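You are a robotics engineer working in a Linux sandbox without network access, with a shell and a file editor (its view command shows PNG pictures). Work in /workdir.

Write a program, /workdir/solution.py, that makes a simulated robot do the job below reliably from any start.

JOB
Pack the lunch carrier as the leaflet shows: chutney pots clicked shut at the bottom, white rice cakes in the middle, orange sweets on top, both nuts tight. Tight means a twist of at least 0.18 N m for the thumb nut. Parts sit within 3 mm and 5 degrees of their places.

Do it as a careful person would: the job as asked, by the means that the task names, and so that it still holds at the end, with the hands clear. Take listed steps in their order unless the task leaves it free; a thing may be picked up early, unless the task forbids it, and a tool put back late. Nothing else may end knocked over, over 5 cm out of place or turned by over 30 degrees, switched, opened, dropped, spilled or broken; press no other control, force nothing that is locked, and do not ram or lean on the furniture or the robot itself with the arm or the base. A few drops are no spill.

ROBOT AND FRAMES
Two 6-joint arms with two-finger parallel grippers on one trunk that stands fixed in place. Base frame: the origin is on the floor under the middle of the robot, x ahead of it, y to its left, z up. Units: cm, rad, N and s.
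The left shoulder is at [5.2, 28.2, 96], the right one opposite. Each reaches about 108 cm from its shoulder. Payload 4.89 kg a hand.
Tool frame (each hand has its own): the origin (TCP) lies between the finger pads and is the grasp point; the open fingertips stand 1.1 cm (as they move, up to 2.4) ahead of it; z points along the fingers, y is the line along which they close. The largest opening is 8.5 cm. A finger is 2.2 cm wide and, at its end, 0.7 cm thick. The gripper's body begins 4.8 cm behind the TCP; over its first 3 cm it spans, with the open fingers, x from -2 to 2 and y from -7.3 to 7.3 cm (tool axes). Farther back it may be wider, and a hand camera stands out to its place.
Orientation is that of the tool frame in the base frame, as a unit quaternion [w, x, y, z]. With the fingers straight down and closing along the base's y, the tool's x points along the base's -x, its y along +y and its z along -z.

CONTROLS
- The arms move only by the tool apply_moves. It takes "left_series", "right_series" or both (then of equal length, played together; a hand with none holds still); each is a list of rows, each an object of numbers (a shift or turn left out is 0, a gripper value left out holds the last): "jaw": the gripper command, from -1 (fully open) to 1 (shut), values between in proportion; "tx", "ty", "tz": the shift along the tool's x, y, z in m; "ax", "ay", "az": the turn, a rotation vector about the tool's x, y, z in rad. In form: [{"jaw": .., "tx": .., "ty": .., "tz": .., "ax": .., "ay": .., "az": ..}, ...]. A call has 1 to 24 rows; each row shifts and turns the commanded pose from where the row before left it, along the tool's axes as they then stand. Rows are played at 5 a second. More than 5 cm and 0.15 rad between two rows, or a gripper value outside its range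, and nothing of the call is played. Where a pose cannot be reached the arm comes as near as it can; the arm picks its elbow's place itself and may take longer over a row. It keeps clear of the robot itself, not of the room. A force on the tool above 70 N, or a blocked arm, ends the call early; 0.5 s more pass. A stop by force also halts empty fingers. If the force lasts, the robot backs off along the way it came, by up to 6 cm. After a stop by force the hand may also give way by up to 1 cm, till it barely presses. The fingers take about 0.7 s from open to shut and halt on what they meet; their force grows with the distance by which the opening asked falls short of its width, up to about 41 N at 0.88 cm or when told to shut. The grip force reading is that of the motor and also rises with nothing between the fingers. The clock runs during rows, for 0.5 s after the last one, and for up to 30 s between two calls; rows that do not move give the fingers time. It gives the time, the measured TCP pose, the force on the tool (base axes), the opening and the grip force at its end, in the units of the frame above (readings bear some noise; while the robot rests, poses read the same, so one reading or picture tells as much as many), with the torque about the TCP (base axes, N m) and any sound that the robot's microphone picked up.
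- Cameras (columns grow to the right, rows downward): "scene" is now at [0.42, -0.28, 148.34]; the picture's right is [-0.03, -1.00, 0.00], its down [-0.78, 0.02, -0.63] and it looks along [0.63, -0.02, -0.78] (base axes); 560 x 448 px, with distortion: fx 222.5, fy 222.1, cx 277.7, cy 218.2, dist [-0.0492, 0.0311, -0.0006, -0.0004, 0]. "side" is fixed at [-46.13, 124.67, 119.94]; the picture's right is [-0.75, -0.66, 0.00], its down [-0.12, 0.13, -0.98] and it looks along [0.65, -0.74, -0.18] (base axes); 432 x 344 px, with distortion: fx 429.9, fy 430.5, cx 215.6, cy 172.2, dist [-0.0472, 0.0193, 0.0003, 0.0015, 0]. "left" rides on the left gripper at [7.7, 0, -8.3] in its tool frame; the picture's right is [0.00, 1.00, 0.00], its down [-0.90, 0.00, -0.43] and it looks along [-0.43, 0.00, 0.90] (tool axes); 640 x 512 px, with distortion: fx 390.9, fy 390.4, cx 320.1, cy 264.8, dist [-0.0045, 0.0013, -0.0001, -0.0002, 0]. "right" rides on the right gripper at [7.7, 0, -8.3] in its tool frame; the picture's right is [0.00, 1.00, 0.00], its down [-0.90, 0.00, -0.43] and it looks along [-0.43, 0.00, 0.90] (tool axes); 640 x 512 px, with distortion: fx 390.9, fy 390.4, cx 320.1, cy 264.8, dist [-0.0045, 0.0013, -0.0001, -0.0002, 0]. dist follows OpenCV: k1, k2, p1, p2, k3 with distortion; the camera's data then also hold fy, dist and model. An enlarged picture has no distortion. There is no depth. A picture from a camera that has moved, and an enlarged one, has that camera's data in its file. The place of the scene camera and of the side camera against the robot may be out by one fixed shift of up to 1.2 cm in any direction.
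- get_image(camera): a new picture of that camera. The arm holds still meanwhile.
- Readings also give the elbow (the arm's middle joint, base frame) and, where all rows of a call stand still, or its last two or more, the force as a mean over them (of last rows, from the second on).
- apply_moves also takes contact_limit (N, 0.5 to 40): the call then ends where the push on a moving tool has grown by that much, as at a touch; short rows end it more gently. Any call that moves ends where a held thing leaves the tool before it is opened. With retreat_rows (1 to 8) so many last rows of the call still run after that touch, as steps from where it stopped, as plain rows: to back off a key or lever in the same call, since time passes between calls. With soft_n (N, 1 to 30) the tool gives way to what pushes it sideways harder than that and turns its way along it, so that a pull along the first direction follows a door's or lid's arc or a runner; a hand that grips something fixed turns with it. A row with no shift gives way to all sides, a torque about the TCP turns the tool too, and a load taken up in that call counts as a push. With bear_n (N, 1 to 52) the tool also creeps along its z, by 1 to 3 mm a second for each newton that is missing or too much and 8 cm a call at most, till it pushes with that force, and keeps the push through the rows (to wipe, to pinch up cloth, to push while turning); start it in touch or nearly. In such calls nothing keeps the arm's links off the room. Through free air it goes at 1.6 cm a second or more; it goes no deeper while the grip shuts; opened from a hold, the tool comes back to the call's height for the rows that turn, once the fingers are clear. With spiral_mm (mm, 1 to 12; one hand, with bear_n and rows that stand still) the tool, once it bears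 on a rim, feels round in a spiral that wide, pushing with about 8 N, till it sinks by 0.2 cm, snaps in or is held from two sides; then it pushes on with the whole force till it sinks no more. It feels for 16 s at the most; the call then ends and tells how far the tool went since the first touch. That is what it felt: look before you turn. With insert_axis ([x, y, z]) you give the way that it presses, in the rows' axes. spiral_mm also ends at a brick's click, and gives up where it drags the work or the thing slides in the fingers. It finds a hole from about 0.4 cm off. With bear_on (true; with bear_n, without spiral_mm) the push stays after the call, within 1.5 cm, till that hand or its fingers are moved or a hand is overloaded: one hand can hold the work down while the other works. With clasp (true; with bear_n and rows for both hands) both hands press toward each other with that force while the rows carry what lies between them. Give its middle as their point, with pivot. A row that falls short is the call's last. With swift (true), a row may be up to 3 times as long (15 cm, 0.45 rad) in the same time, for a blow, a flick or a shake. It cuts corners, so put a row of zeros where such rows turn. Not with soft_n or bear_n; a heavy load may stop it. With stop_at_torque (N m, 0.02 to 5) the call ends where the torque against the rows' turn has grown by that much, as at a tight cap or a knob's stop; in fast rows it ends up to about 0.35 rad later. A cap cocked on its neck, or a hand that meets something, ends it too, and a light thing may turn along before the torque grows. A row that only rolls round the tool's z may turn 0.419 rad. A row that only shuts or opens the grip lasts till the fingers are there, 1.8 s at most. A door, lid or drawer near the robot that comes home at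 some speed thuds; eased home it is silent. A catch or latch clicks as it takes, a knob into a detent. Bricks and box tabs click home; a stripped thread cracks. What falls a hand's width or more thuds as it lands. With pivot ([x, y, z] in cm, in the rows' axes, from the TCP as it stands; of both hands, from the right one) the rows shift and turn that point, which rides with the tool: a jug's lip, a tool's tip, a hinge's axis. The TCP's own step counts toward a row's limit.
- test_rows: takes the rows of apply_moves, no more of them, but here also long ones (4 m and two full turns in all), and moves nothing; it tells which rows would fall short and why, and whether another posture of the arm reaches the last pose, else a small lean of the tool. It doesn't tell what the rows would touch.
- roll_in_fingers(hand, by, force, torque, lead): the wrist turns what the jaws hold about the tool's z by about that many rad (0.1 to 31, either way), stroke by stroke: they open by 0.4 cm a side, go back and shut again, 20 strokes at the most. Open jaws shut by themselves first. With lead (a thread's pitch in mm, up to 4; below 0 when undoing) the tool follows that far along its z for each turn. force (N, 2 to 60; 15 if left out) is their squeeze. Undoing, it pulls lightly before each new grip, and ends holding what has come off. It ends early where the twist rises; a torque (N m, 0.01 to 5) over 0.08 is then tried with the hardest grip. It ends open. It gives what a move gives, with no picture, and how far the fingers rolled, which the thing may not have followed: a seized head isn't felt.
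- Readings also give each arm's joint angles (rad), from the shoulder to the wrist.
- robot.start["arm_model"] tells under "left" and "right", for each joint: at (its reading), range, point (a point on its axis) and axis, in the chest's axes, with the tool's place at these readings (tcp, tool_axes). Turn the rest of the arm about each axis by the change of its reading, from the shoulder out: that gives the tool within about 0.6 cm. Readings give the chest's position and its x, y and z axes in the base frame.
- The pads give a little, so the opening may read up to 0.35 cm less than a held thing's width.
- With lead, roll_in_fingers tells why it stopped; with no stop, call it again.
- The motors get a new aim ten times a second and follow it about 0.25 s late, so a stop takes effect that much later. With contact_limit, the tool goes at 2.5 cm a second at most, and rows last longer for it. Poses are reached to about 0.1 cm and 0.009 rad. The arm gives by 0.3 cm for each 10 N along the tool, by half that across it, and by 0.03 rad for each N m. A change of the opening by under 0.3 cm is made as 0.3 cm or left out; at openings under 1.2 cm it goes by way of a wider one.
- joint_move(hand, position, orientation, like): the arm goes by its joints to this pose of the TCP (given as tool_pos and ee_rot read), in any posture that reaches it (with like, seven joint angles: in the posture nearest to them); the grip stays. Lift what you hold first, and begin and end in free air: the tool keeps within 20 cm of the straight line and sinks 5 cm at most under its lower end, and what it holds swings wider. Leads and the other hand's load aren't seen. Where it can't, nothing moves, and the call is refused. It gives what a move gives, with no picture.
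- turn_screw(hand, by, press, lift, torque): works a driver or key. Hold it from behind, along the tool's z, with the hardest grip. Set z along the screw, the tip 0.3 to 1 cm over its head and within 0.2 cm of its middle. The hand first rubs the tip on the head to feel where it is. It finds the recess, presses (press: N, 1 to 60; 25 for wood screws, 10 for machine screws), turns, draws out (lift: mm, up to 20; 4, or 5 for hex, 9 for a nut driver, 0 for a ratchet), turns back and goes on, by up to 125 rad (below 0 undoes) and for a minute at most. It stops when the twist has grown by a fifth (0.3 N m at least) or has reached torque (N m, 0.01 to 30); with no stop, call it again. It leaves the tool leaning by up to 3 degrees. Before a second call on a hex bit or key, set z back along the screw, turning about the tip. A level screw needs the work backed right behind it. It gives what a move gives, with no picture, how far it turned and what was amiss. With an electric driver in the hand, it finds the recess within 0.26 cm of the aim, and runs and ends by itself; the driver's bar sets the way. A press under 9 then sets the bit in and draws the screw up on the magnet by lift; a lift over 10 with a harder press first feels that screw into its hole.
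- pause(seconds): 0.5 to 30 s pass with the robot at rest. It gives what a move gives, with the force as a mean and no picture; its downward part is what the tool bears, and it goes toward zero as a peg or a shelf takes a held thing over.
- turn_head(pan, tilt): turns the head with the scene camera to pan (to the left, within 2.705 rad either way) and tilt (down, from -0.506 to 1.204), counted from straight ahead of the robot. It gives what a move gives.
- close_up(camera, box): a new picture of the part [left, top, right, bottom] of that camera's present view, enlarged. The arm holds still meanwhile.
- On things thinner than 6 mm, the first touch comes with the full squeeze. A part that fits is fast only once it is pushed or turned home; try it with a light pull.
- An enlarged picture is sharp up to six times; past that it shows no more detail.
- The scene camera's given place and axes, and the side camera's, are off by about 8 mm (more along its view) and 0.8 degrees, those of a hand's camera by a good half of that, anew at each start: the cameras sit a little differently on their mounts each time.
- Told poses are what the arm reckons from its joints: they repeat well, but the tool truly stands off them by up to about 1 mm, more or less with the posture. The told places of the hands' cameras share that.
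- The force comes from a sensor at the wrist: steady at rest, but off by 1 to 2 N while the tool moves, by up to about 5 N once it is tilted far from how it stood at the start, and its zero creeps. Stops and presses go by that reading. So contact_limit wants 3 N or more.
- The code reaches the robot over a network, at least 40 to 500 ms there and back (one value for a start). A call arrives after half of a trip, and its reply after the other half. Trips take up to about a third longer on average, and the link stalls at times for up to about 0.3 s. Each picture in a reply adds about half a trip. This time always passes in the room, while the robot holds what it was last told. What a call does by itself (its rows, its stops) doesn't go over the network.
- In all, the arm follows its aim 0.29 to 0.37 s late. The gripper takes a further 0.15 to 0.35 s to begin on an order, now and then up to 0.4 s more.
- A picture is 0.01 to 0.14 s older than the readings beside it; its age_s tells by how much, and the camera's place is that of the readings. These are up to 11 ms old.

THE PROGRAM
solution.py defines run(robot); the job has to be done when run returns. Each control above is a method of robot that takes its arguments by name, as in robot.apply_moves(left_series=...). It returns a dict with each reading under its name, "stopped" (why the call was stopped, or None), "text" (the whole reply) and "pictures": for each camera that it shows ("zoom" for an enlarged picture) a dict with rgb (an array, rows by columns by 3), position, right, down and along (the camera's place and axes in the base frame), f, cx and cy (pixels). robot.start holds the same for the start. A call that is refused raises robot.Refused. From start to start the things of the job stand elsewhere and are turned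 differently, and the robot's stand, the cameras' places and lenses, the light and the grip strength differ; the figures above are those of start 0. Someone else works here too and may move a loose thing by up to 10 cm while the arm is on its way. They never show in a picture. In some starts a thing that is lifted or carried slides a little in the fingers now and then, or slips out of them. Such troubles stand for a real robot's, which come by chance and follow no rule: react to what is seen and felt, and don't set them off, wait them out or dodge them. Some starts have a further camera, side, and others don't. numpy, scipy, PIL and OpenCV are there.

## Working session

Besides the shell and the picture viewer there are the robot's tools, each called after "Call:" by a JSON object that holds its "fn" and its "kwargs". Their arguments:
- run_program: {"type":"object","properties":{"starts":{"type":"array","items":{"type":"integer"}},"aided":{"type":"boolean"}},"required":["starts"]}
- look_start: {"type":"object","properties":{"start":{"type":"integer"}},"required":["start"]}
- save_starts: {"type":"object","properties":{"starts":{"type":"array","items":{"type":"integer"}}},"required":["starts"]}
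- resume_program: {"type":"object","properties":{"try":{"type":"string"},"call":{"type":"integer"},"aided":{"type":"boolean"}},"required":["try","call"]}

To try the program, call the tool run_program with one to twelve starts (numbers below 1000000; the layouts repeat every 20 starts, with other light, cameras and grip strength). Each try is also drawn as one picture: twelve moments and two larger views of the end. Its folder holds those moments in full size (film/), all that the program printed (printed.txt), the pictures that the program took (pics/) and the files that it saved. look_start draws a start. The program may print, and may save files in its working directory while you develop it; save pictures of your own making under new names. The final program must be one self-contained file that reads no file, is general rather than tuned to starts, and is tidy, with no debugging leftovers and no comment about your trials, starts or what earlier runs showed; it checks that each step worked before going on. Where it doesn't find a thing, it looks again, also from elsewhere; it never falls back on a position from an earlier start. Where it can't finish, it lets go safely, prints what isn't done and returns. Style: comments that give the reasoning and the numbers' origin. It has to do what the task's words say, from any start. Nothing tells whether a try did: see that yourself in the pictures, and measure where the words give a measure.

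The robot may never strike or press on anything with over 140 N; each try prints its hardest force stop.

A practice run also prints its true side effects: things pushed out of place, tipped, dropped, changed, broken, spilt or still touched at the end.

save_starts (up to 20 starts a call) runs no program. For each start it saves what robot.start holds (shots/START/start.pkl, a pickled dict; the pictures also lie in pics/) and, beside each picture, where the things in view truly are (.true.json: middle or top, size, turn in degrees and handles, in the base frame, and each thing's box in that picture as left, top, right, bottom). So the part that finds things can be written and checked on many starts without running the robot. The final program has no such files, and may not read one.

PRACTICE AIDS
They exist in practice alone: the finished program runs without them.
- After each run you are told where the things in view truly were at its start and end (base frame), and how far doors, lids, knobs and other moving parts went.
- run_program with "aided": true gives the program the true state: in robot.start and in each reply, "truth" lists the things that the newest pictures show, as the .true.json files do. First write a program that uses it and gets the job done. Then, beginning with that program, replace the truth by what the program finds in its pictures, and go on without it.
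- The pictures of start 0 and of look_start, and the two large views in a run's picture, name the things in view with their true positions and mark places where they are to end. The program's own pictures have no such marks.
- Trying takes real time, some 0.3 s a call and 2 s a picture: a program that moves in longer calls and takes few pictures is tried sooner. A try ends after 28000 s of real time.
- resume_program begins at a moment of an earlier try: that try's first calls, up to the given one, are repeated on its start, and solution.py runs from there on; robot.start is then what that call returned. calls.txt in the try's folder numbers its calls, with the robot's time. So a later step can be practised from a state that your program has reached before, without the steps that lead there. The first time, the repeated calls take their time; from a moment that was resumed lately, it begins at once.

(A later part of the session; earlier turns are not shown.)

```bash
cd /workdir && cat src/f_job.py
```

```text
# ---------------------------------------------------------------- the workplace

FLAT = np.array([0.3, 0.3, 0, 0, 0, 0.05])      # how far a standing thing may be from where it is thought
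SEEN = 0.5                                      # agreement above which a thing counts as seen

# The leaflet's steps: what goes on, onto the part of which step (0 is the frame), and where on it.
STEPS = dict(enumerate([
    (TIN, 0, (0, 0, 0.6)), (POT, 1, (0, WELL_Y, FLOOR)), (POT, 1, (0, -WELL_Y, FLOOR)),
    (CAP, 2, (0, 0, 1.9)), (CAP, 3, (0, 0, 1.9)),
    (TIN, 0, (0, 0, 4.7)), (CAKE, 6, (0, WELL_Y, FLOOR)), (CAKE, 6, (0, -WELL_Y, FLOOR)),
    (TIN, 0, (0, 0, 8.8)), (SWEET, 9, (0, WELL_Y, FLOOR)), (SWEET, 9, (0, -WELL_Y, FLOOR)),
    (LID, 0, (0, 0, 12.8)), (HANDLE, 0, (0, 0, 13.6)), (NUT, 0, (ROD_X, 0, 14.6)), (NUT, 0, (-ROD_X, 0, 14.6))], 1))


def flat(kind):
    return FLAT * ((6, 1, 1, 1, 1, 0.4) if kind is LEAFLET else (1, 1, 1, 1, 1, kind.period > 0))


def viewpoint(target, yaw, lean, distance):
    """The tool pose at which the hand's camera has the target in its middle."""
    return hand_pose(target, yaw, lean) @ pose(-np.array([7.7, 0, -8.3]) - distance * np.array([-0.43, 0, 0.9]))


class Bench:
    """What stands where, and the two arms that move among it."""

    def __init__(self, robot):
        self.robot = robot
        self.arms = [Arm(robot, "left"), Arm(robot, "right")]
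        self.table, self.walls = None, []
        self.parts = []     # all that has been found
        self.placed = {}    # those that make up the carrier so far, by their step
        self.last_seen = None
        self.busy = None    # the arm that was sent somewhere last

    def all(self, kind):
        return [part for part in self.parts if part.kind is kind]

    @property
    def loose(self):
        return [part for part in self.parts if part.kind in GRIPS and part not in self.placed.values()]

    @property
    def covers(self):
        """Tins or the lid that lie on the carrier instead of sitting on its rods."""
        return [part for part in self.loose if part.kind in (TIN, LID) and apart(part.T, self.placed[0].T) < ROD_X]

    @property
    def missing(self):
        return [kind for kind in KINDS if len(self.all(kind)) < kind.count]

    @property
    def tier(self):
        """The step of the uppermost part that is threaded on both rods, or that of the frame."""
        return max(step for step, part in self.placed.items() if part.kind.period)

    @property
    def next_step(self):
        return min(set(STEPS) - set(self.placed), default=None)

    @property
    def obstacles(self):
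        return [self.table, *self.walls, *self.parts]

    def air(self, height):
        """The space just over the table, as a thing to keep out of."""
        return Part(Kind("air", [block(height, half=self.table.kind.blocks[0][2:4])]), self.table.T)

    def set_table(self, table):
        """The table stands in a corner. Behind its far left edge is a wall, from which a light switch
        stands out; behind its far right edge is a counter with a kettle on it. The arms stand on a
        shelf, 16 cm under their shoulders."""
        shelf = Kind("shelf", [block(0, half=(14, 60), at=(7, 0), bottom=-8)])
        self.table, self.walls = table, [Part(shelf, raised(level(self.robot.start["chest position"]), -16))]
        half = np.array(table.kind.blocks[0][2:4])
        for outward in np.diag(-np.sign(inv(table.T)[:2, 3])):
            steps = [(-2.5, 200)] if table.T[1, :2] @ outward > 0 else [(0.5, 19), (5, 200)]
            slabs = [block(top, half=100 - 80 * np.abs(outward), at=outward * (half + 20 + gap)) for gap, top in steps]
            self.walls.append(Part(Kind("wall", slabs), table.T))

    # ---- moving about

    def other(self, arm):
        return self.arms[arm is self.arms[0]]

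    def travel(self, arm, goal, height=3.5):
        """Takes the hand to goal, crossing no lower than height, above the low things on the table."""
        other, hubs = self.other(arm), self.table.T[:3, 3] + [(-22, 0.2 * arm.base[1], 32), (-18, 0.65 * arm.base[1], 32)]
        obstacles = self.obstacles + [self.air(height)]
        if not other.parked:
            obstacles.append(other.bulk(other.aim, hand_spheres(other.width)))
        way = plan_path(arm, goal, arm.width, obstacles, hubs)
        self.busy, arm.parked = arm, False
        arm.move(*way, step=3.0 if arm.held else 4.5)
        if np.linalg.norm((arm.aim - arm.pose)[:3, 3]) > 0.25:      # stops shift the commanded pose of both arms
            arm.aim = arm.pose

    def go(self, arm, goal, height=3.5):
        """Like travel, but the other arm makes room first, unless it is holding something down."""
        if not self.other(arm).pressing:
            self.park(self.other(arm))
        self.travel(arm, goal, height)

    def rest(self, arm):
        return hand_pose(self.table.T[:3, 3] + (-38, 1.05 * arm.base[1], 36), 0)

    def park(self, arm):
        if not arm.parked:
            self.travel(arm, self.rest(arm))
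            arm.parked = True

    def view(self, arm, target, distance, yaw, lean, height=3.5):
        """A picture of target from the clear pose nearest to this yaw and lean, or None."""
        choices = np.array(list(itertools.product(np.radians(np.arange(-180, 180, 15)), np.radians((-25, -12, 0, 12, 25)))))
        poses = np.array([viewpoint(target, *choice, distance) for choice in choices])
        cost = awkwardness(arm, poses, OPEN, self.obstacles + [self.air(height)], margin=2.0)
        cost += wrap(choices[:, 0] - yaw) ** 2 + 10 * (choices[:, 1] - lean) ** 2
        if np.isinf(cost.min()):
            return None
        self.go(arm, poses[cost.argmin()], height)
        if arm.width < OPEN - 0.3:
            arm.jaws(OPEN)
        return arm.look()

    # ---- finding things

    def overview(self, arm, yaw):
        """Pictures of the table's middle and of its quarters on this arm's side, from above
        everything that stands on it."""
        half = np.array(self.table.kind.blocks[0][2:4])
        targets = [carry(self.table.T, (*(half * share), 0)) for share in
                   ((0, 0), (0.5, 0.5), (0.5, -0.5), (-0.5, -0.5), (-0.5, 0.5))]
        views = [self.view(arm, target, 47, yaw, -0.3, LEAFLET.height - 2) for target in sorted(targets, key=lambda p: -p[0])
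                 if (target - self.table.T[:3, 3])[1] * np.sign(arm.base[1]) > -10]
        if not any(views):
            raise Trouble(f"the {arm.side} hand does not get over the table")
        return [view for view in views if view]

    def calibrate(self, arm, yaw):
        """Finds how the hand's camera truly sits, and the table's height, from the tins seen from
        all round. Threading the rods needs about a millimetre; the told mount is out by up to ten."""
        arm.camera = Camera()
        views = self.overview(arm, yaw)
        arm.camera.table_tint = learn_table_tint(views, self.table)
        tins = [Part(TIN, T) for _, T in propose(TIN, views, self.table, TIN.count)]
        freedom = (1, 1, 2, 0, 0, 0.2)
        adjust(tins, views, freedom, (12, 9, 6, 4, 3, 2), cameras=[arm.camera])
        tins = [tin for tin in tins if agreement(tin, views) > SEEN]
        if not tins:
            raise Trouble("no tin in sight")
        nearest = min(tins, key=lambda tin: tin.T[0, 3])
        ahead = arm.bearing(nearest.T)
        for turn, lean in ((-2.1, 0), (-1.0, 0.2), (0, -0.44), (1.0, 0), (2.1, 0)):
            views.append(self.view(arm, carry(nearest.T, (0, 0, 4)), 29, ahead + turn, lean, ROD_TOP + 1))
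        views = [view for view in views if view]
        for reaches in ((12, 9, 6, 4), (3, 2, 1.5, 1.5)):
            adjust(tins, views, freedom, reaches, cameras=[arm.camera])
            for view in views:
                view.mask_fingers()
        if agreement(nearest, views) < 0.65:
            raise Trouble(f"the pictures of the {arm.side} camera do not agree")
        return views, np.mean([tin.T[2, 3] for tin in tins])

    def prepare(self, yaw):
        """Finds the table and all that is on it; another yaw gives other points of view."""
        self.robot.turn_head(pan=yaw / 3, tilt=0.9)
        # The usual 75 cm of a table serve until its height has been measured.
        self.set_table(find_table([View(self.robot.get_image(camera="scene")["pictures"]["scene"], Camera())], 75.0))
        self.parts, self.busy = [], None
        for arm in self.arms:
            arm.move(raised(arm.aim, max(0, self.rest(arm)[2, 3] - 4 - arm.aim[2, 3])), self.rest(arm))
            arm.parked = True
        (left, left_z), (right, right_z) = (self.calibrate(arm, yaw) for arm in self.arms)
        self.set_table(find_table(left + right, (left_z + right_z) / 2))
        self.take_stock(left + right)
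        self.last_seen = self.table.T[:3, 3]
        if self.missing:
            raise Trouble(f"a {self.missing[0].name} is not in sight")

    def stand(self, kind, T):
        """The pose T, at the height of what lies under it: the tray's floor or the table."""
        on_tray = kind in GRIPS and any(tray.beside(T[:3, 3]) < 0 for tray in self.all(TRAY))
        return level((*T[:2, 3], self.table.T[2, 3] + FLOOR * on_tray), heading(T))

    def take_stock(self, views):
        """Finds the carrier and then all loose things afresh."""
        if self.placed:
            self.find_carrier(views)
        self.parts = list(self.placed.values())
        for kind in self.missing:
            rated = []
            for score, T in propose(kind, views, self.table, kind.count + 3):
                part = Part(kind, self.stand(kind, T))
                rated.append((locate(part, views, flat(kind), self.parts), score, part))
            for agreed, score, part in sorted(rated, key=lambda r: -r[0] - r[1]):
                taken = in_leaflet(kind, part.middle, self.parts) or any(
                    apart(part.T, other.T) < min(kind.radius, other.kind.radius) / 2
                    for other in self.parts if other.kind not in (TRAY, LEAFLET))
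                if agreed > SEEN and agreed + score > 1 and not taken and kind in self.missing:
                    self.parts.append(part)
        if not self.placed:
            if not self.all(FRAME):
                raise Trouble("the frame is not in sight")
            # The far rod is counted first: fewer grasps reach it, so it gets the choice of both nuts.
            frame = self.placed[0] = self.all(FRAME)[0]
            frame.T = level(frame.T[:3, 3], wrap(heading(frame.T), np.pi))

    def find_carrier(self, views):
        """Finds it by its uppermost disc, which may be one that has just slid down the rods. Its height
        tells that disc from a loose one, or else the rods do. If something covers it, it is left as it was."""
        frame = self.placed[0]
        top = [part for _, part in sorted(self.placed.items()) if part.kind in (FRAME, TIN, LID)][-1]
        discs = [top] + [Part(kind, frame.T @ level(offset))
                         for step, (kind, _, offset) in STEPS.items() if step == self.next_step and kind in (TIN, LID)]
        rated = [(SEEN, np.eye(4))]
        for disc in discs:
            height = disc.T[2, 3] - self.table.T[2, 3]
            for _, T in [(0, disc.T)] + propose(disc.kind, views, Part(self.table.kind, raised(self.table.T, height)), 5):
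                # A moved carrier is taken to have turned by less than a quarter turn.
                found = Part(disc.kind, level(T[:3, 3], heading(disc.T) + wrap(heading(T) - heading(disc.T), np.pi)))
                rest = [Part(part.kind, found.T @ inv(disc.T) @ part.T) for part in self.placed.values() if part is not disc]
                agreed = locate(found, views, FLAT, rest)
                shift = found.T @ inv(disc.T)
                if height < 3:
                    agreed = min(agreed, locate(Part(FRAME, shift @ frame.T, BARE_RODS), views, FLAT / 4, [found]))
                if disc is not top and agreed > SEEN:
                    # A new disc may merely lie on the carrier, beside the rods; then the old top shows under it.
                    under = Part(top.kind, top.T)
                    if locate(under, views, FLAT, [found]) > SEEN and apart(under.T, found.T) > 0.6:
                        shift = under.T @ inv(top.T)
                rated.append((agreed, shift))
        self.shift_carrier(max(rated, key=first)[1])

    def shift_carrier(self, shift):
        for part in self.placed.values():
            part.T = shift @ part.T

    def see(self, part, view, freedom):
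        """Whether a close picture shows the part near its supposed pose; if so, that is brought up
        to date. A wide part's size in the picture shows the millimetre by which the camera's height
        is out, so its height is left free for the fit. A nut in the hand's shadow shows only half of
        its edges. An open pot has the outline of its lid and a well that of a sweet, but not the colour."""
        supposed, kind = part.T, part.kind
        agreed = locate(part, [view], np.add(freedom, (0, 0, 0.1 * (kind in (TIN, LID)), 0, 0, 0)), self.parts)
        if not freedom[2]:
            part.T = raised(part.T, supposed[2, 3] - part.T[2, 3])
        if agreed > (0.35 if kind is NUT else 0.6) and (kind not in (CAP, SWEET) or colour_share(part, view) > 0.2):
            return True
        part.T = supposed
        return False

    def follow_carrier(self, view, freedom):
        """Brings the pose of the whole carrier up to date by a close picture of its top part."""
        top = self.placed[self.tier]
        supposed = top.T
        seen = self.see(top, view, freedom)
        shift, top.T = top.T @ inv(supposed), supposed
        self.shift_carrier(shift)
        return seen

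    def close_views(self, part):
        """Pictures of a part from above and from around it, by the arm that is nearer."""
        arm = min(self.arms, key=lambda arm: np.linalg.norm(arm.base - part.middle))
        views = [self.view(arm, part.middle, 19 + 1.5 * part.kind.radius, arm.bearing(part.T) + yaw, lean)
                 for yaw, lean in ((-2.0, 0.2), (-0.6, 0.44), (0.4, -0.44), (1.7, 0.3))]
        return [view for view in views if view]

    def examine(self, part):
        """Finds out how a part really lies that may have fallen; tells whether it is there at all."""
        kind, views = part.kind, self.close_views(part)
        self.parts.remove(part)
        if not views:
            return False
        rating, part = Search(kind, views, self.parts, self.table).find(part.middle, 0.7 + 0.25 * kind.radius)
        if rating < 0.2:    # what mirror images and shadows can reach
            return False
        if tilt(part.T) * kind.radius < 0.25:
            upright = level(part.middle - (0, 0, kind.height / 2), heading(part.T))
            standing = self.stand(kind, upright)
            part = Part(kind, standing if upright[2, 3] - standing[2, 3] < 0.25 else upright)
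        self.parts.append(part)
        return True
```

```bash
cd /workdir && cat src/g_pack.py
```

```text
# ---------------------------------------------------------------- handling things

LEANS = np.radians((0, 10, -10, 20, -20, 30, -30, 40, -40, 50, -50))
# How far a part may slide and turn in the fingers, along and about its own axes.
IN_HAND = {TIN: (0.2, 0.1, 0.3, 0.02, 0.04, 0.02), LID: (0.2, 0.2, 0.3, 0.03, 0.03, 0.03),
           HANDLE: (0.25, 0.08, 0.3, 0.02, 0.04, 0.01)}


class Hands(Bench):

    def reach(self, arm, part, grip, grasp):
        """Brings the open fingers round the part, after a last look from just above it."""
        above = 5.0 if isinstance(grip, Pinch) else max(part.kind.height + 2, 5.5) - grip.tip
        freedom = (0.1, 0.1, 0.1, 0, 0, 0) if isinstance(grip, Pinch) else flat(part.kind)
        arm.jaws(grip.wide)
        self.go(arm, withdrawn(part.T @ grasp, above))
        supposed = part.T
        if not self.see(part, arm.look(0.5), freedom) and not isinstance(grip, Pinch) or apart(part.T, supposed) > 0.6:
            raise Trouble(f"the {part.kind.name} is not where it was")
        arm.settle(withdrawn(part.T @ grasp, above))
        way = (part.T @ grasp - withdrawn(part.T @ grasp, above))[:3, 3]
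        goal = pose(way) @ arm.aim
        if arm.move(goal, step=0.5, feel=5) and np.linalg.norm((arm.aim - goal)[:3, 3]) > 0.4:
            raise Trouble(f"the fingers met something on the way to the {part.kind.name}")

    def pick(self, arm, part, grip, grasp):
        self.reach(arm, part, grip, grasp)
        for asked in grip.asked - 0.05 * np.arange(5):
            # Food is gripped no harder than needed. The jaws make no small steps, so they start afresh.
            arm.jaws(max(asked, 0), gently=part.kind is CAKE)
            if arm.read("gripper_force") > 1.0:
                break
            arm.jaws(grip.loose)
        arm.grip = grip
        if not arm.holding:
            raise Trouble(f"the fingers missed the {part.kind.name}")
        arm.held, arm.held_at, arm.taken_from = part, inv(arm.pose) @ part.T, part.T
        self.check_hold(arm, play=0.5)      # the closing fingers push the part to their middle
        arm.move(raised(arm.aim, 2), step=0.7)

    def check_hold(self, arm, play=0.15):
        """Measures how the part sits in the fingers now. So close up, half the pixels are plenty,
        and faint edges in the hand's shadow stand out better. One picture tells little about
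        depth, so a slide is believed only where it fits clearly better than a firm hold."""
        part = arm.held
        if not arm.holding:
            raise Trouble(f"the {part.kind.name} has slipped out")
        if isinstance(arm.grip, Pinch):
            return
        views, others = [arm.look(0.5)], [other for other in self.parts if other is not part]
        firm, slid = (Part(part.kind, part.T, part.kind.held) for _ in range(2))
        slide = IN_HAND.get(part.kind, (0.06, 0.04, 0.3, 0, 0, 0))
        agreed, fit = max((locate(firm, views, play * flat(part.kind), others), firm),
                          (locate(slid, views, slide, others) - 0.07, slid), key=first)
        if agreed > SEEN:
            part.T, arm.held_at = fit.T, inv(arm.pose) @ fit.T

    def lower(self, arm, goal, height):
        """Sets the held part down by feel. The arm stops late, so the last stretch is slow. An early
        touch within 0.9 cm may come from a slide in the fingers; the next look decides."""
        part = arm.held
        arm.settle(raised(goal @ inv(arm.held_at), height), arm.held_at[:3, 3])
        if not arm.sink(height - 0.4, feel=4):
            arm.sink(0.55, feel=3, step=0.08)
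        if part.T[2, 3] - goal[2, 3] > 0.9:
            raise Trouble(f"the {part.kind.name} does not go down")

    def let_go(self, arm, rise):
        self.parts.remove(arm.held)
        self.last_seen, arm.held = arm.held.middle, None
        arm.jaws(arm.grip.loose)
        arm.move(withdrawn(arm.aim, rise), step=1.5)

    def set_down(self, arm, goal):
        part = arm.held
        self.go(arm, raised(goal @ inv(arm.held_at), 5.5))
        self.check_hold(arm)
        self.lower(arm, goal, 5.5)
        self.let_go(arm, 6)
        self.parts.append(Part(part.kind, goal))

    def free_spots(self, part):
        """Poses on the near side of the table with the most room all round."""
        grid = plan_grid(self.table.T[:2, 3], self.table.kind.radius, self.table.T[2, 3], 3.0).reshape(-1, 3)
        grid = grid[(grid[:, 0] < self.table.T[0, 3] - 5) & (self.table.distance(grid) < 0.01)]
        spots = np.array([level(p, yaw) for p in grid for yaw in np.arange(0, part.kind.period + 0.01, np.pi / 8)])
        points = part.kind.bulk[::3] @ spots[:, :3, :3].transpose(0, 2, 1) + spots[:, None, :3, 3]
        room = [-2 * self.table.beside(points)]
        room += [other.beside(points) - 5 * (other.kind in (FRAME, LEAFLET)) for other in self.parts if other is not part]
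        room = np.min(room, axis=(0, 2))
        return [spots[k] for k in np.argsort(-room)[:4] if room[k] > 2]

    def set_aside(self, part, limit):
        """Takes a part to a free spot, if that is less awkward than limit; tells whether it did."""
        goals = [T for spot in self.free_spots(part) for T in alike(part.kind, spot)]
        cost, arm, start, grasp, goal = plan_transfer(self.arms, part, goals, self.obstacles, LEANS)
        if cost < limit:
            part.T = start
            self.pick(arm, part, GRIPS[part.kind], grasp)
            self.set_down(arm, goal)
        return cost < limit

    def rescue(self, part):
        cost, arm, grip, grasp, goal = plan_rescue(self.arms, part, self.free_spots(part), self.obstacles)
        if np.isinf(cost):
            raise Trouble(f"no way to take hold of the {part.kind.name}")
        self.pick(arm, part, grip, grasp)
        self.set_down(arm, goal)

    def clear_ground(self):
        """Moves what the growing carrier would fence in, such as the handle that lies between it
        and the leaflet. Spots are scarce until the first tin is on, so what can wait for that does."""
        full = Part(Kind("carrier", [block(ROD_TOP - 1 if self.tier else TIN.height + 0.6, 6.2)]), self.placed[0].T)
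        for part in self.loose:
            if apart(part.T, full.T) < 18:
                goals = alike(part.kind, raised(full.T, ROD_TOP + 3))
                later = plan_transfer(self.arms, part, goals, self.obstacles + [full], LEANS)[0]
                if later > 1.5:
                    self.set_aside(part, later - 1)

    def empty_hand(self, arm):
        """Puts back what the hand holds, or else sets it down on what is under it, and backs off."""
        if arm.held and arm.holding:
            try:
                return self.set_down(arm, arm.taken_from)
            except Trouble:
                if arm.held and arm.holding:
                    arm.sink(arm.held.middle[2] - self.table.T[2, 3], feel=4, step=0.3)
        rise = 5 if arm.posture(raised(arm.aim, 5)[None], np.zeros((0, 4)))[0] > 1 else 0
        if arm.held:
            self.let_go(arm, rise)
        else:
            arm.jaws(min(arm.width + 0.6, OPEN))
            arm.move(withdrawn(arm.aim, rise), step=1.5)


# ---------------------------------------------------------------- the job

FEELING_ROUND = [pose(), *all_round(0, y=0.15)[::6], pose()]
# A nut takes just under six turns down to the handle. The nuts lie outside the tins' rim, so one alone would
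# tip the lid, and the other would shake the food in grinding it flat: both are first run just short of home.
STROKES, STROKE = 18, 2.07
# N m. The first must be reached and is over the 0.18 asked for by twice the reading's noise; the second
# is the aim, as far as the fingers do not slip.
SNUG, FIRM = 0.23, 0.32
HOLD_DOWN = 25      # N, some three times the carrier's weight


class Packer(Hands):

    def __init__(self, robot):
        super().__init__(robot)
        self.attempts = dict.fromkeys(STEPS, 0)
        self.fastened = set()   # steps whose pot lid has clicked or whose nut is run down
        self.to_tighten = [15, 14]

    def seat(self, step):
        """Where the part of this step is to go. What it sits on may itself be a millimetre out; making up
        for half of that leaves it near its place on both counts. A shut lid takes its pot along."""
        kind, base, offset = STEPS[step]
        under = self.placed[base].T
        share = 1 if kind is CAP and step in self.fastened else 0.5
        return (pose(share * (self.seat(base) - under)[:3, 3]) @ under if base else under) @ level(offset)

    def accept(self, step, part):
        """Counts the part as placed if it sits well within the 3 mm allowed: half of that at first, a little
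        more with each new attempt. The rods see to it for what is threaded on them. A fastened part sits
        lower than it was set down."""
        kind, base, _ = STEPS[step]
        off = inv(self.seat(step)) @ part.T
        allowed = np.clip(0.11 + 0.04 * self.attempts[step], 0.15, 0.25) if base else 0.7
        # An eyelet that lies beside its rod is out by at least 1.3 cm.
        unthreaded = kind.period and np.hypot(*off[:2, 3]) + ROD_X * abs(wrap(heading(off), kind.period)) > 0.9
        if part.kind is kind and np.hypot(*off[:2, 3]) < allowed and -0.9 < off[2, 3] < 0.25 and not unthreaded:
            self.placed[step] = part
        return step in self.placed

    def confirm(self, step, view):
        """Looks for the part of this step at its place, unless all of its kind are known to be elsewhere."""
        kind = STEPS[step][0]
        part = self.placed.pop(step, Part(kind, self.seat(step)))
        self.parts = [other for other in self.parts if other.kind is not kind or np.linalg.norm(other.middle - part.middle) > 0.7]
        if kind in self.missing and self.see(part, view, flat(kind)):
            self.parts.append(part)
            self.accept(step, part)
        return step in self.placed

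    def inspect(self):
        """Looks down on the carrier, and notes which parts of the open tier are in their places;
        tells whether the carrier is there."""
        frame, view = self.placed[0], None
        for arm in sorted(self.arms, key=lambda arm: arm.parked):
            yaw = heading(arm.aim @ FINGERS_DOWN)
            yaw += wrap(heading(frame.T) + np.pi / 2 - yaw, np.pi)      # a rod on either side of the fingers
            view = view or self.view(arm, carry(frame.T, (0, 0, ROD_TOP)), 21, yaw, -0.44)
        if not view:
            raise Trouble("no hand gets over the carrier")
        contents = list(itertools.takewhile(lambda step: not STEPS[step][0].period, range(self.tier + 1, len(STEPS) + 1)))
        filled = self.next_step and self.next_step not in contents
        # The lid has much the outline of the open tin: what tells is that it hides the contents.
        covered = filled and not any(self.see(self.placed[step], view, flat(STEPS[step][0]) / 6) for step in contents[-2:])
        seen = covered and self.confirm(self.next_step, view)
        if not seen and (seen := self.follow_carrier(view, FLAT / 2)):
            astray = self.covers or filled and STEPS[self.next_step][0] in self.missing      # and may lie on top
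            for step in reversed(contents):
                hidden = step in self.placed and (astray or STEPS[step][0] is POT and any(
                    apart(cap.T, self.placed[step].T) < 2 for cap in self.all(CAP)))
                if STEPS[step][1] in self.placed and not hidden:
                    self.confirm(step, view)
        # The eyelets have a millimetre of play on the rods, so these are measured by themselves.
        return self.see(frame, view, FLAT / 3) or seen

    def survey(self, yaw):
        """Looks at everything afresh, and closely at what has come to lie somewhere new."""
        before = self.loose
        views = [view for arm in self.arms for view in self.overview(arm, yaw)]
        self.take_stock(views)
        for part in self.loose:
            if not any(old.kind is part.kind and apart(old.T, part.T) < 0.5 for old in before):
                self.examine(part)
        seen = self.inspect()
        for kind in self.missing:
            if kind in GRIPS:
                self.parts.append(Search(kind, views, self.parts, self.table).find(self.last_seen, 10)[1])
                self.examine(self.parts[-1])
        if not seen and not any(apart(part.T, self.placed[0].T) < ROD_X for part in self.loose):
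            raise Trouble("the carrier is not in sight")

    def fetch(self, kind, seat):
        """Picks up a loose part of this kind in a grasp that suits the seat: one that lies in or on
        something if there is one, else the handiest. Where that is hard, the part is set down on
        a free spot first, and taken anew."""
        for last_chance in (False, True):
            parts = [part for part in self.loose if part.kind is kind]
            if not parts:
                raise Trouble(f"no {kind.name} in sight")
            parts = [part for part in parts if part.T[2, 3] > self.stand(kind, part.T)[2, 3] + 0.25] or parts
            plans = [(*plan_transfer(self.arms, part, alike(kind, seat), self.obstacles, LEANS[:5]), part) for part in parts]
            cost, arm, start, grasp, goal, part = min(plans, key=first)
            if cost < 4 or last_chance or apart(part.T, seat) < 1 or not self.set_aside(part, cost - 1):
                break
        if np.isinf(cost):
            self.rescue(part)
            raise Trouble(f"the {kind.name} had to be freed first")
        part.T = start
        self.pick(arm, part, GRIPS[kind], grasp)
        return arm, goal

    def put(self, step):
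        """Takes the part over its place, aims by a picture that shows both, and sets it down."""
        kind, base, _ = STEPS[step]
        if kind is NUT:
            self.fastened.discard(step)
        arm, goal = self.fetch(kind, self.seat(step))
        turn = inv(self.seat(step)) @ goal
        if base == 0:   # high enough to show the rods' tips, then just over them
            rods = self.placed[0].T[2, 3] + ROD_TOP - goal[2, 3]
            high, low = rods + (3.5 if kind is NUT else 2.5), rods + 0.7 - (3.4 if kind is TIN else 0)
        else:
            high, low = self.placed[self.tier].T[2, 3] + TIN.height + 2 - goal[2, 3], (1.6 if kind is CAP else 1.0)
        aside = pose((-3 if kind is LID else 0, 0, 0))      # right over the carrier, the lid would hide it
        self.go(arm, raised(goal @ inv(arm.held_at), high) @ aside)
        self.check_hold(arm)
        view = arm.look()
        if not self.follow_carrier(view, (0.12, 0.12, 0, 0, 0, 0.003)):
            raise Trouble("the carrier is not where it was")
        if base != self.tier:
            self.see(self.placed[base], view, (0.05, 0.05, 0, 0, 0, 0))
        arm.settle(raised(self.seat(step) @ turn @ inv(arm.held_at), high), arm.held_at[:3, 3])
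        if arm.sink(high - low, feel=4):
            raise Trouble(f"the {kind.name} met something over its place")
        self.check_hold(arm)
        for shift in FEELING_ROUND if kind is NUT else FEELING_ROUND[:1]:
            self.lower(arm, self.seat(step) @ turn @ shift, low)
            if arm.held.T[2, 3] - goal[2, 3] < 0.22:    # a nut that stands on the rod's tip is 0.4 too high
                break
        self.let_go(arm, 7)
        self.attempts[step] += 1
        self.inspect()
        if step not in self.placed and not any(apart(part.T, goal) < 1 for part in self.loose):
            raise Trouble(f"the {kind.name} is not in its place")

    def press_shut(self, cap):
        """Presses on the middle of the lid with the shut fingers, no harder than it takes."""
        arm = self.busy
        arm.jaws(0)
        on_top = hand_pose(carry(cap.T, (0, 0, CAP.height + fingertip(0))), heading(arm.aim @ FINGERS_DOWN))
        self.go(arm, raised(on_top, 3))
        arm.settle(raised(on_top, 0.5))
        for force in (25, 40):
            arm.sink(2.7, feel=force, step=0.12)
            arm.move(raised(on_top, 0.5), step=0.5)
            if "snap" in arm.heard:
                return
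        raise Trouble("the pot lid did not click")

    def hold_down(self, arm, tool):
        """Presses the carrier onto the table. Left alone it rocks at each new grip on a nut, which makes
        the food creep out of its places, and it turns along with a nut that comes tight."""
        arm.jaws(0)
        self.go(arm, raised(tool, 3))
        arm.settle(raised(tool, 0.5))
        wanted, along = arm.force + (0, 0, HOLD_DOWN), tool[:3, 2]
        if not arm.sink(1.1, feel=3, step=0.08):
            raise Trouble("the handle is not where it was")
        for _ in range(3):      # the arm gives by 0.015 cm per N across the tool, and by twice that along it
            missing = wanted - arm.force
            arm.move(pose(-0.015 * (missing + along * (along @ missing))) @ arm.aim, step=0.2)
        if wanted[2] - arm.force[2] > HOLD_DOWN / 2:
            raise Trouble("the fingers have slid off the handle")
        arm.pressing = True

    def grip_nut(self, arm, width):
        arm.jaws(width)
        if not arm.holding:
            raise Trouble("the fingers missed the thumb nut")

    def run_down(self, arm, step):
        """Screws the nut down with a light grip. After each stroke the hand follows it down, and gives
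        way to the rod's sideways push, which brings it onto the rod's axis."""
        nut, descent = self.placed[step], PITCH * STROKE / (2 * np.pi)
        for _ in range(round((self.seat(step) - nut.T)[2, 3] / descent), STROKES):
            push = -arm.force
            self.grip_nut(arm, arm.grip.width - 0.2)
            push += arm.force
            home = arm.twist(STROKE, 0.3, stop_at_torque=SNUG / 2)
            push += arm.force
            arm.jaws(arm.grip.loose)
            if home:
                return
            shift = pose((*0.006 * (push - arm.force)[:2], -descent))
            arm.twist(-STROKE)
            arm.move(shift @ arm.aim)
            nut.T = shift @ nut.T

    def tighten(self, arm):
        """Turns the nut on in small steps and reads the twist at rest, since it peaks in motion. Weak
        fingers slip from rib to rib of the knurl (eight steps), so they give up one rib after it is snug."""
        twists = []
        for _ in range(4):
            free = arm.read("moment")[2]
            self.grip_nut(arm, 0)
            for _ in range(20):
                arm.twist(STROKE / 20, 0.04)
                twists.append(arm.read("moment")[2] - free)
                if twists[-1] > FIRM or max(twists[:-9], default=0) > SNUG:
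                    return arm.jaws(arm.grip.loose)
            arm.jaws(arm.grip.loose)
            arm.twist(-STROKE)
        raise Trouble("the thumb nut does not come tight")

    @contextlib.contextmanager
    def both_hands(self, nut, point):
        """Gives an arm whose open fingers stand round the nut, while the other presses down on point."""
        plans = []
        for arm in self.arms:
            cost, _, start, grasp, _ = plan_transfer([arm], nut, alike(NUT, nut.T), self.obstacles, [0])
            if np.isfinite(cost):
                extra, hold = plan_hold(self.other(arm), point, arm, start @ grasp, self.obstacles)
                plans.append((cost + extra, arm, start, grasp, hold))
        if np.isinf(min(map(first, plans), default=np.inf)):
            raise Trouble("the hands do not both get at the carrier")
        _, arm, nut.T, grasp, hold = min(plans, key=first)
        helper, arm.grip = self.other(arm), GRIPS[NUT]
        self.hold_down(helper, hold)
        try:
            self.reach(arm, nut, arm.grip, grasp)
            arm.jaws(arm.grip.loose)
            arm.twist(-STROKE / 2)
            yield arm
            arm.move(raised(arm.aim, 5), step=1.5)
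            self.park(arm)
        finally:
            helper.pressing = False
            helper.move(raised(hold, 0.5), step=0.2)

    def advance(self):
        """Does the next thing that the job needs."""
        fallen = [part for part in self.loose if tilt(part.T) > 0.02]
        unfastened = [step for step, part in self.placed.items() if part.kind in (CAP, NUT) and step not in self.fastened]
        if fallen:
            self.rescue(max(fallen, key=lambda part: part.middle[2]))
            if not self.examine(self.parts[-1]):
                raise Trouble("what was set down has rolled away")
            self.inspect()
        elif any(apart(part.T, self.placed[0].T) > 1 and self.set_aside(part, np.inf) for part in self.covers):
            self.inspect()      # its fall may have shaken the food
        elif unfastened:
            part = self.placed[unfastened[0]]
            if part.kind is CAP:
                self.press_shut(part)
            else:
                bar = carry(self.placed[self.tier].T, (0, 0, 5.1))
                with self.both_hands(part, bar + (bar - part.middle) * (0.2, 0.2, 0)) as arm:
                    self.run_down(arm, unfastened[0])
            self.fastened.add(unfastened[0])
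            if not self.inspect():
                raise Trouble("the carrier is not where it was")
        elif self.next_step:
            if any(self.accept(self.next_step, part) for part in self.loose):   # it has fallen into place
                return
            for arm in self.arms:
                arm.heard = ""
            if STEPS[self.next_step][0] is TIN:
                self.clear_ground()
            self.put(self.next_step)
        else:
            # A finger on the handle falsifies the feel of a nut that bears on it, so it goes on the other nut.
            nut = self.placed[self.to_tighten[0]]
            other = max(self.all(NUT), key=lambda part: apart(part.T, nut.T))
            with self.both_hands(nut, carry(other.T, (0, 0, NUT.height))) as arm:
                self.tighten(arm)
            del self.to_tighten[0]

    def undone(self):
        return ([f"placing a {kind.name} (step {step})" for step, (kind, _, _) in STEPS.items() if step not in self.placed]
                + [f"fastening a {kind.name} (step {step})" for step, (kind, _, _) in STEPS.items()
                   if kind in (CAP, NUT) and step not in self.fastened]
                + [f"tightening a thumb nut (step {step})" for step in self.to_tighten])

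    def pack(self):
        """After any trouble the hand is emptied and the table looked over, each time from other sides."""
        disturbed, fewest, tries = False, len(self.undone()), 0
        while self.undone() and tries < 10:
            try:
                if disturbed and self.busy:
                    self.empty_hand(self.busy)
                if disturbed or not self.placed:
                    (self.survey if self.placed else self.prepare)(0.8 * wrap(tries, 3))
                disturbed = False
                self.advance()
            except (Trouble, self.robot.Refused) as trouble:
                print(f"Trouble: {trouble}.")
                disturbed = True
            left = len(self.undone())
            fewest, tries = min(fewest, left), 0 if left < fewest else tries + 1

    def stand_back(self):
        for arm in (self.busy, self.other(self.busy)) if self.busy else ():
            try:
                if arm.held:
                    self.empty_hand(arm)
                self.park(arm)
            except (Trouble, self.robot.Refused) as trouble:
                print(f"The {arm.side} hand could not be drawn back: {trouble}.")


def run(robot):
    packer = Packer(robot)
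    packer.pack()
    packer.stand_back()
    print(f"Not done: {', '.join(packer.undone())}." if packer.undone() else "The carrier is packed.")
```

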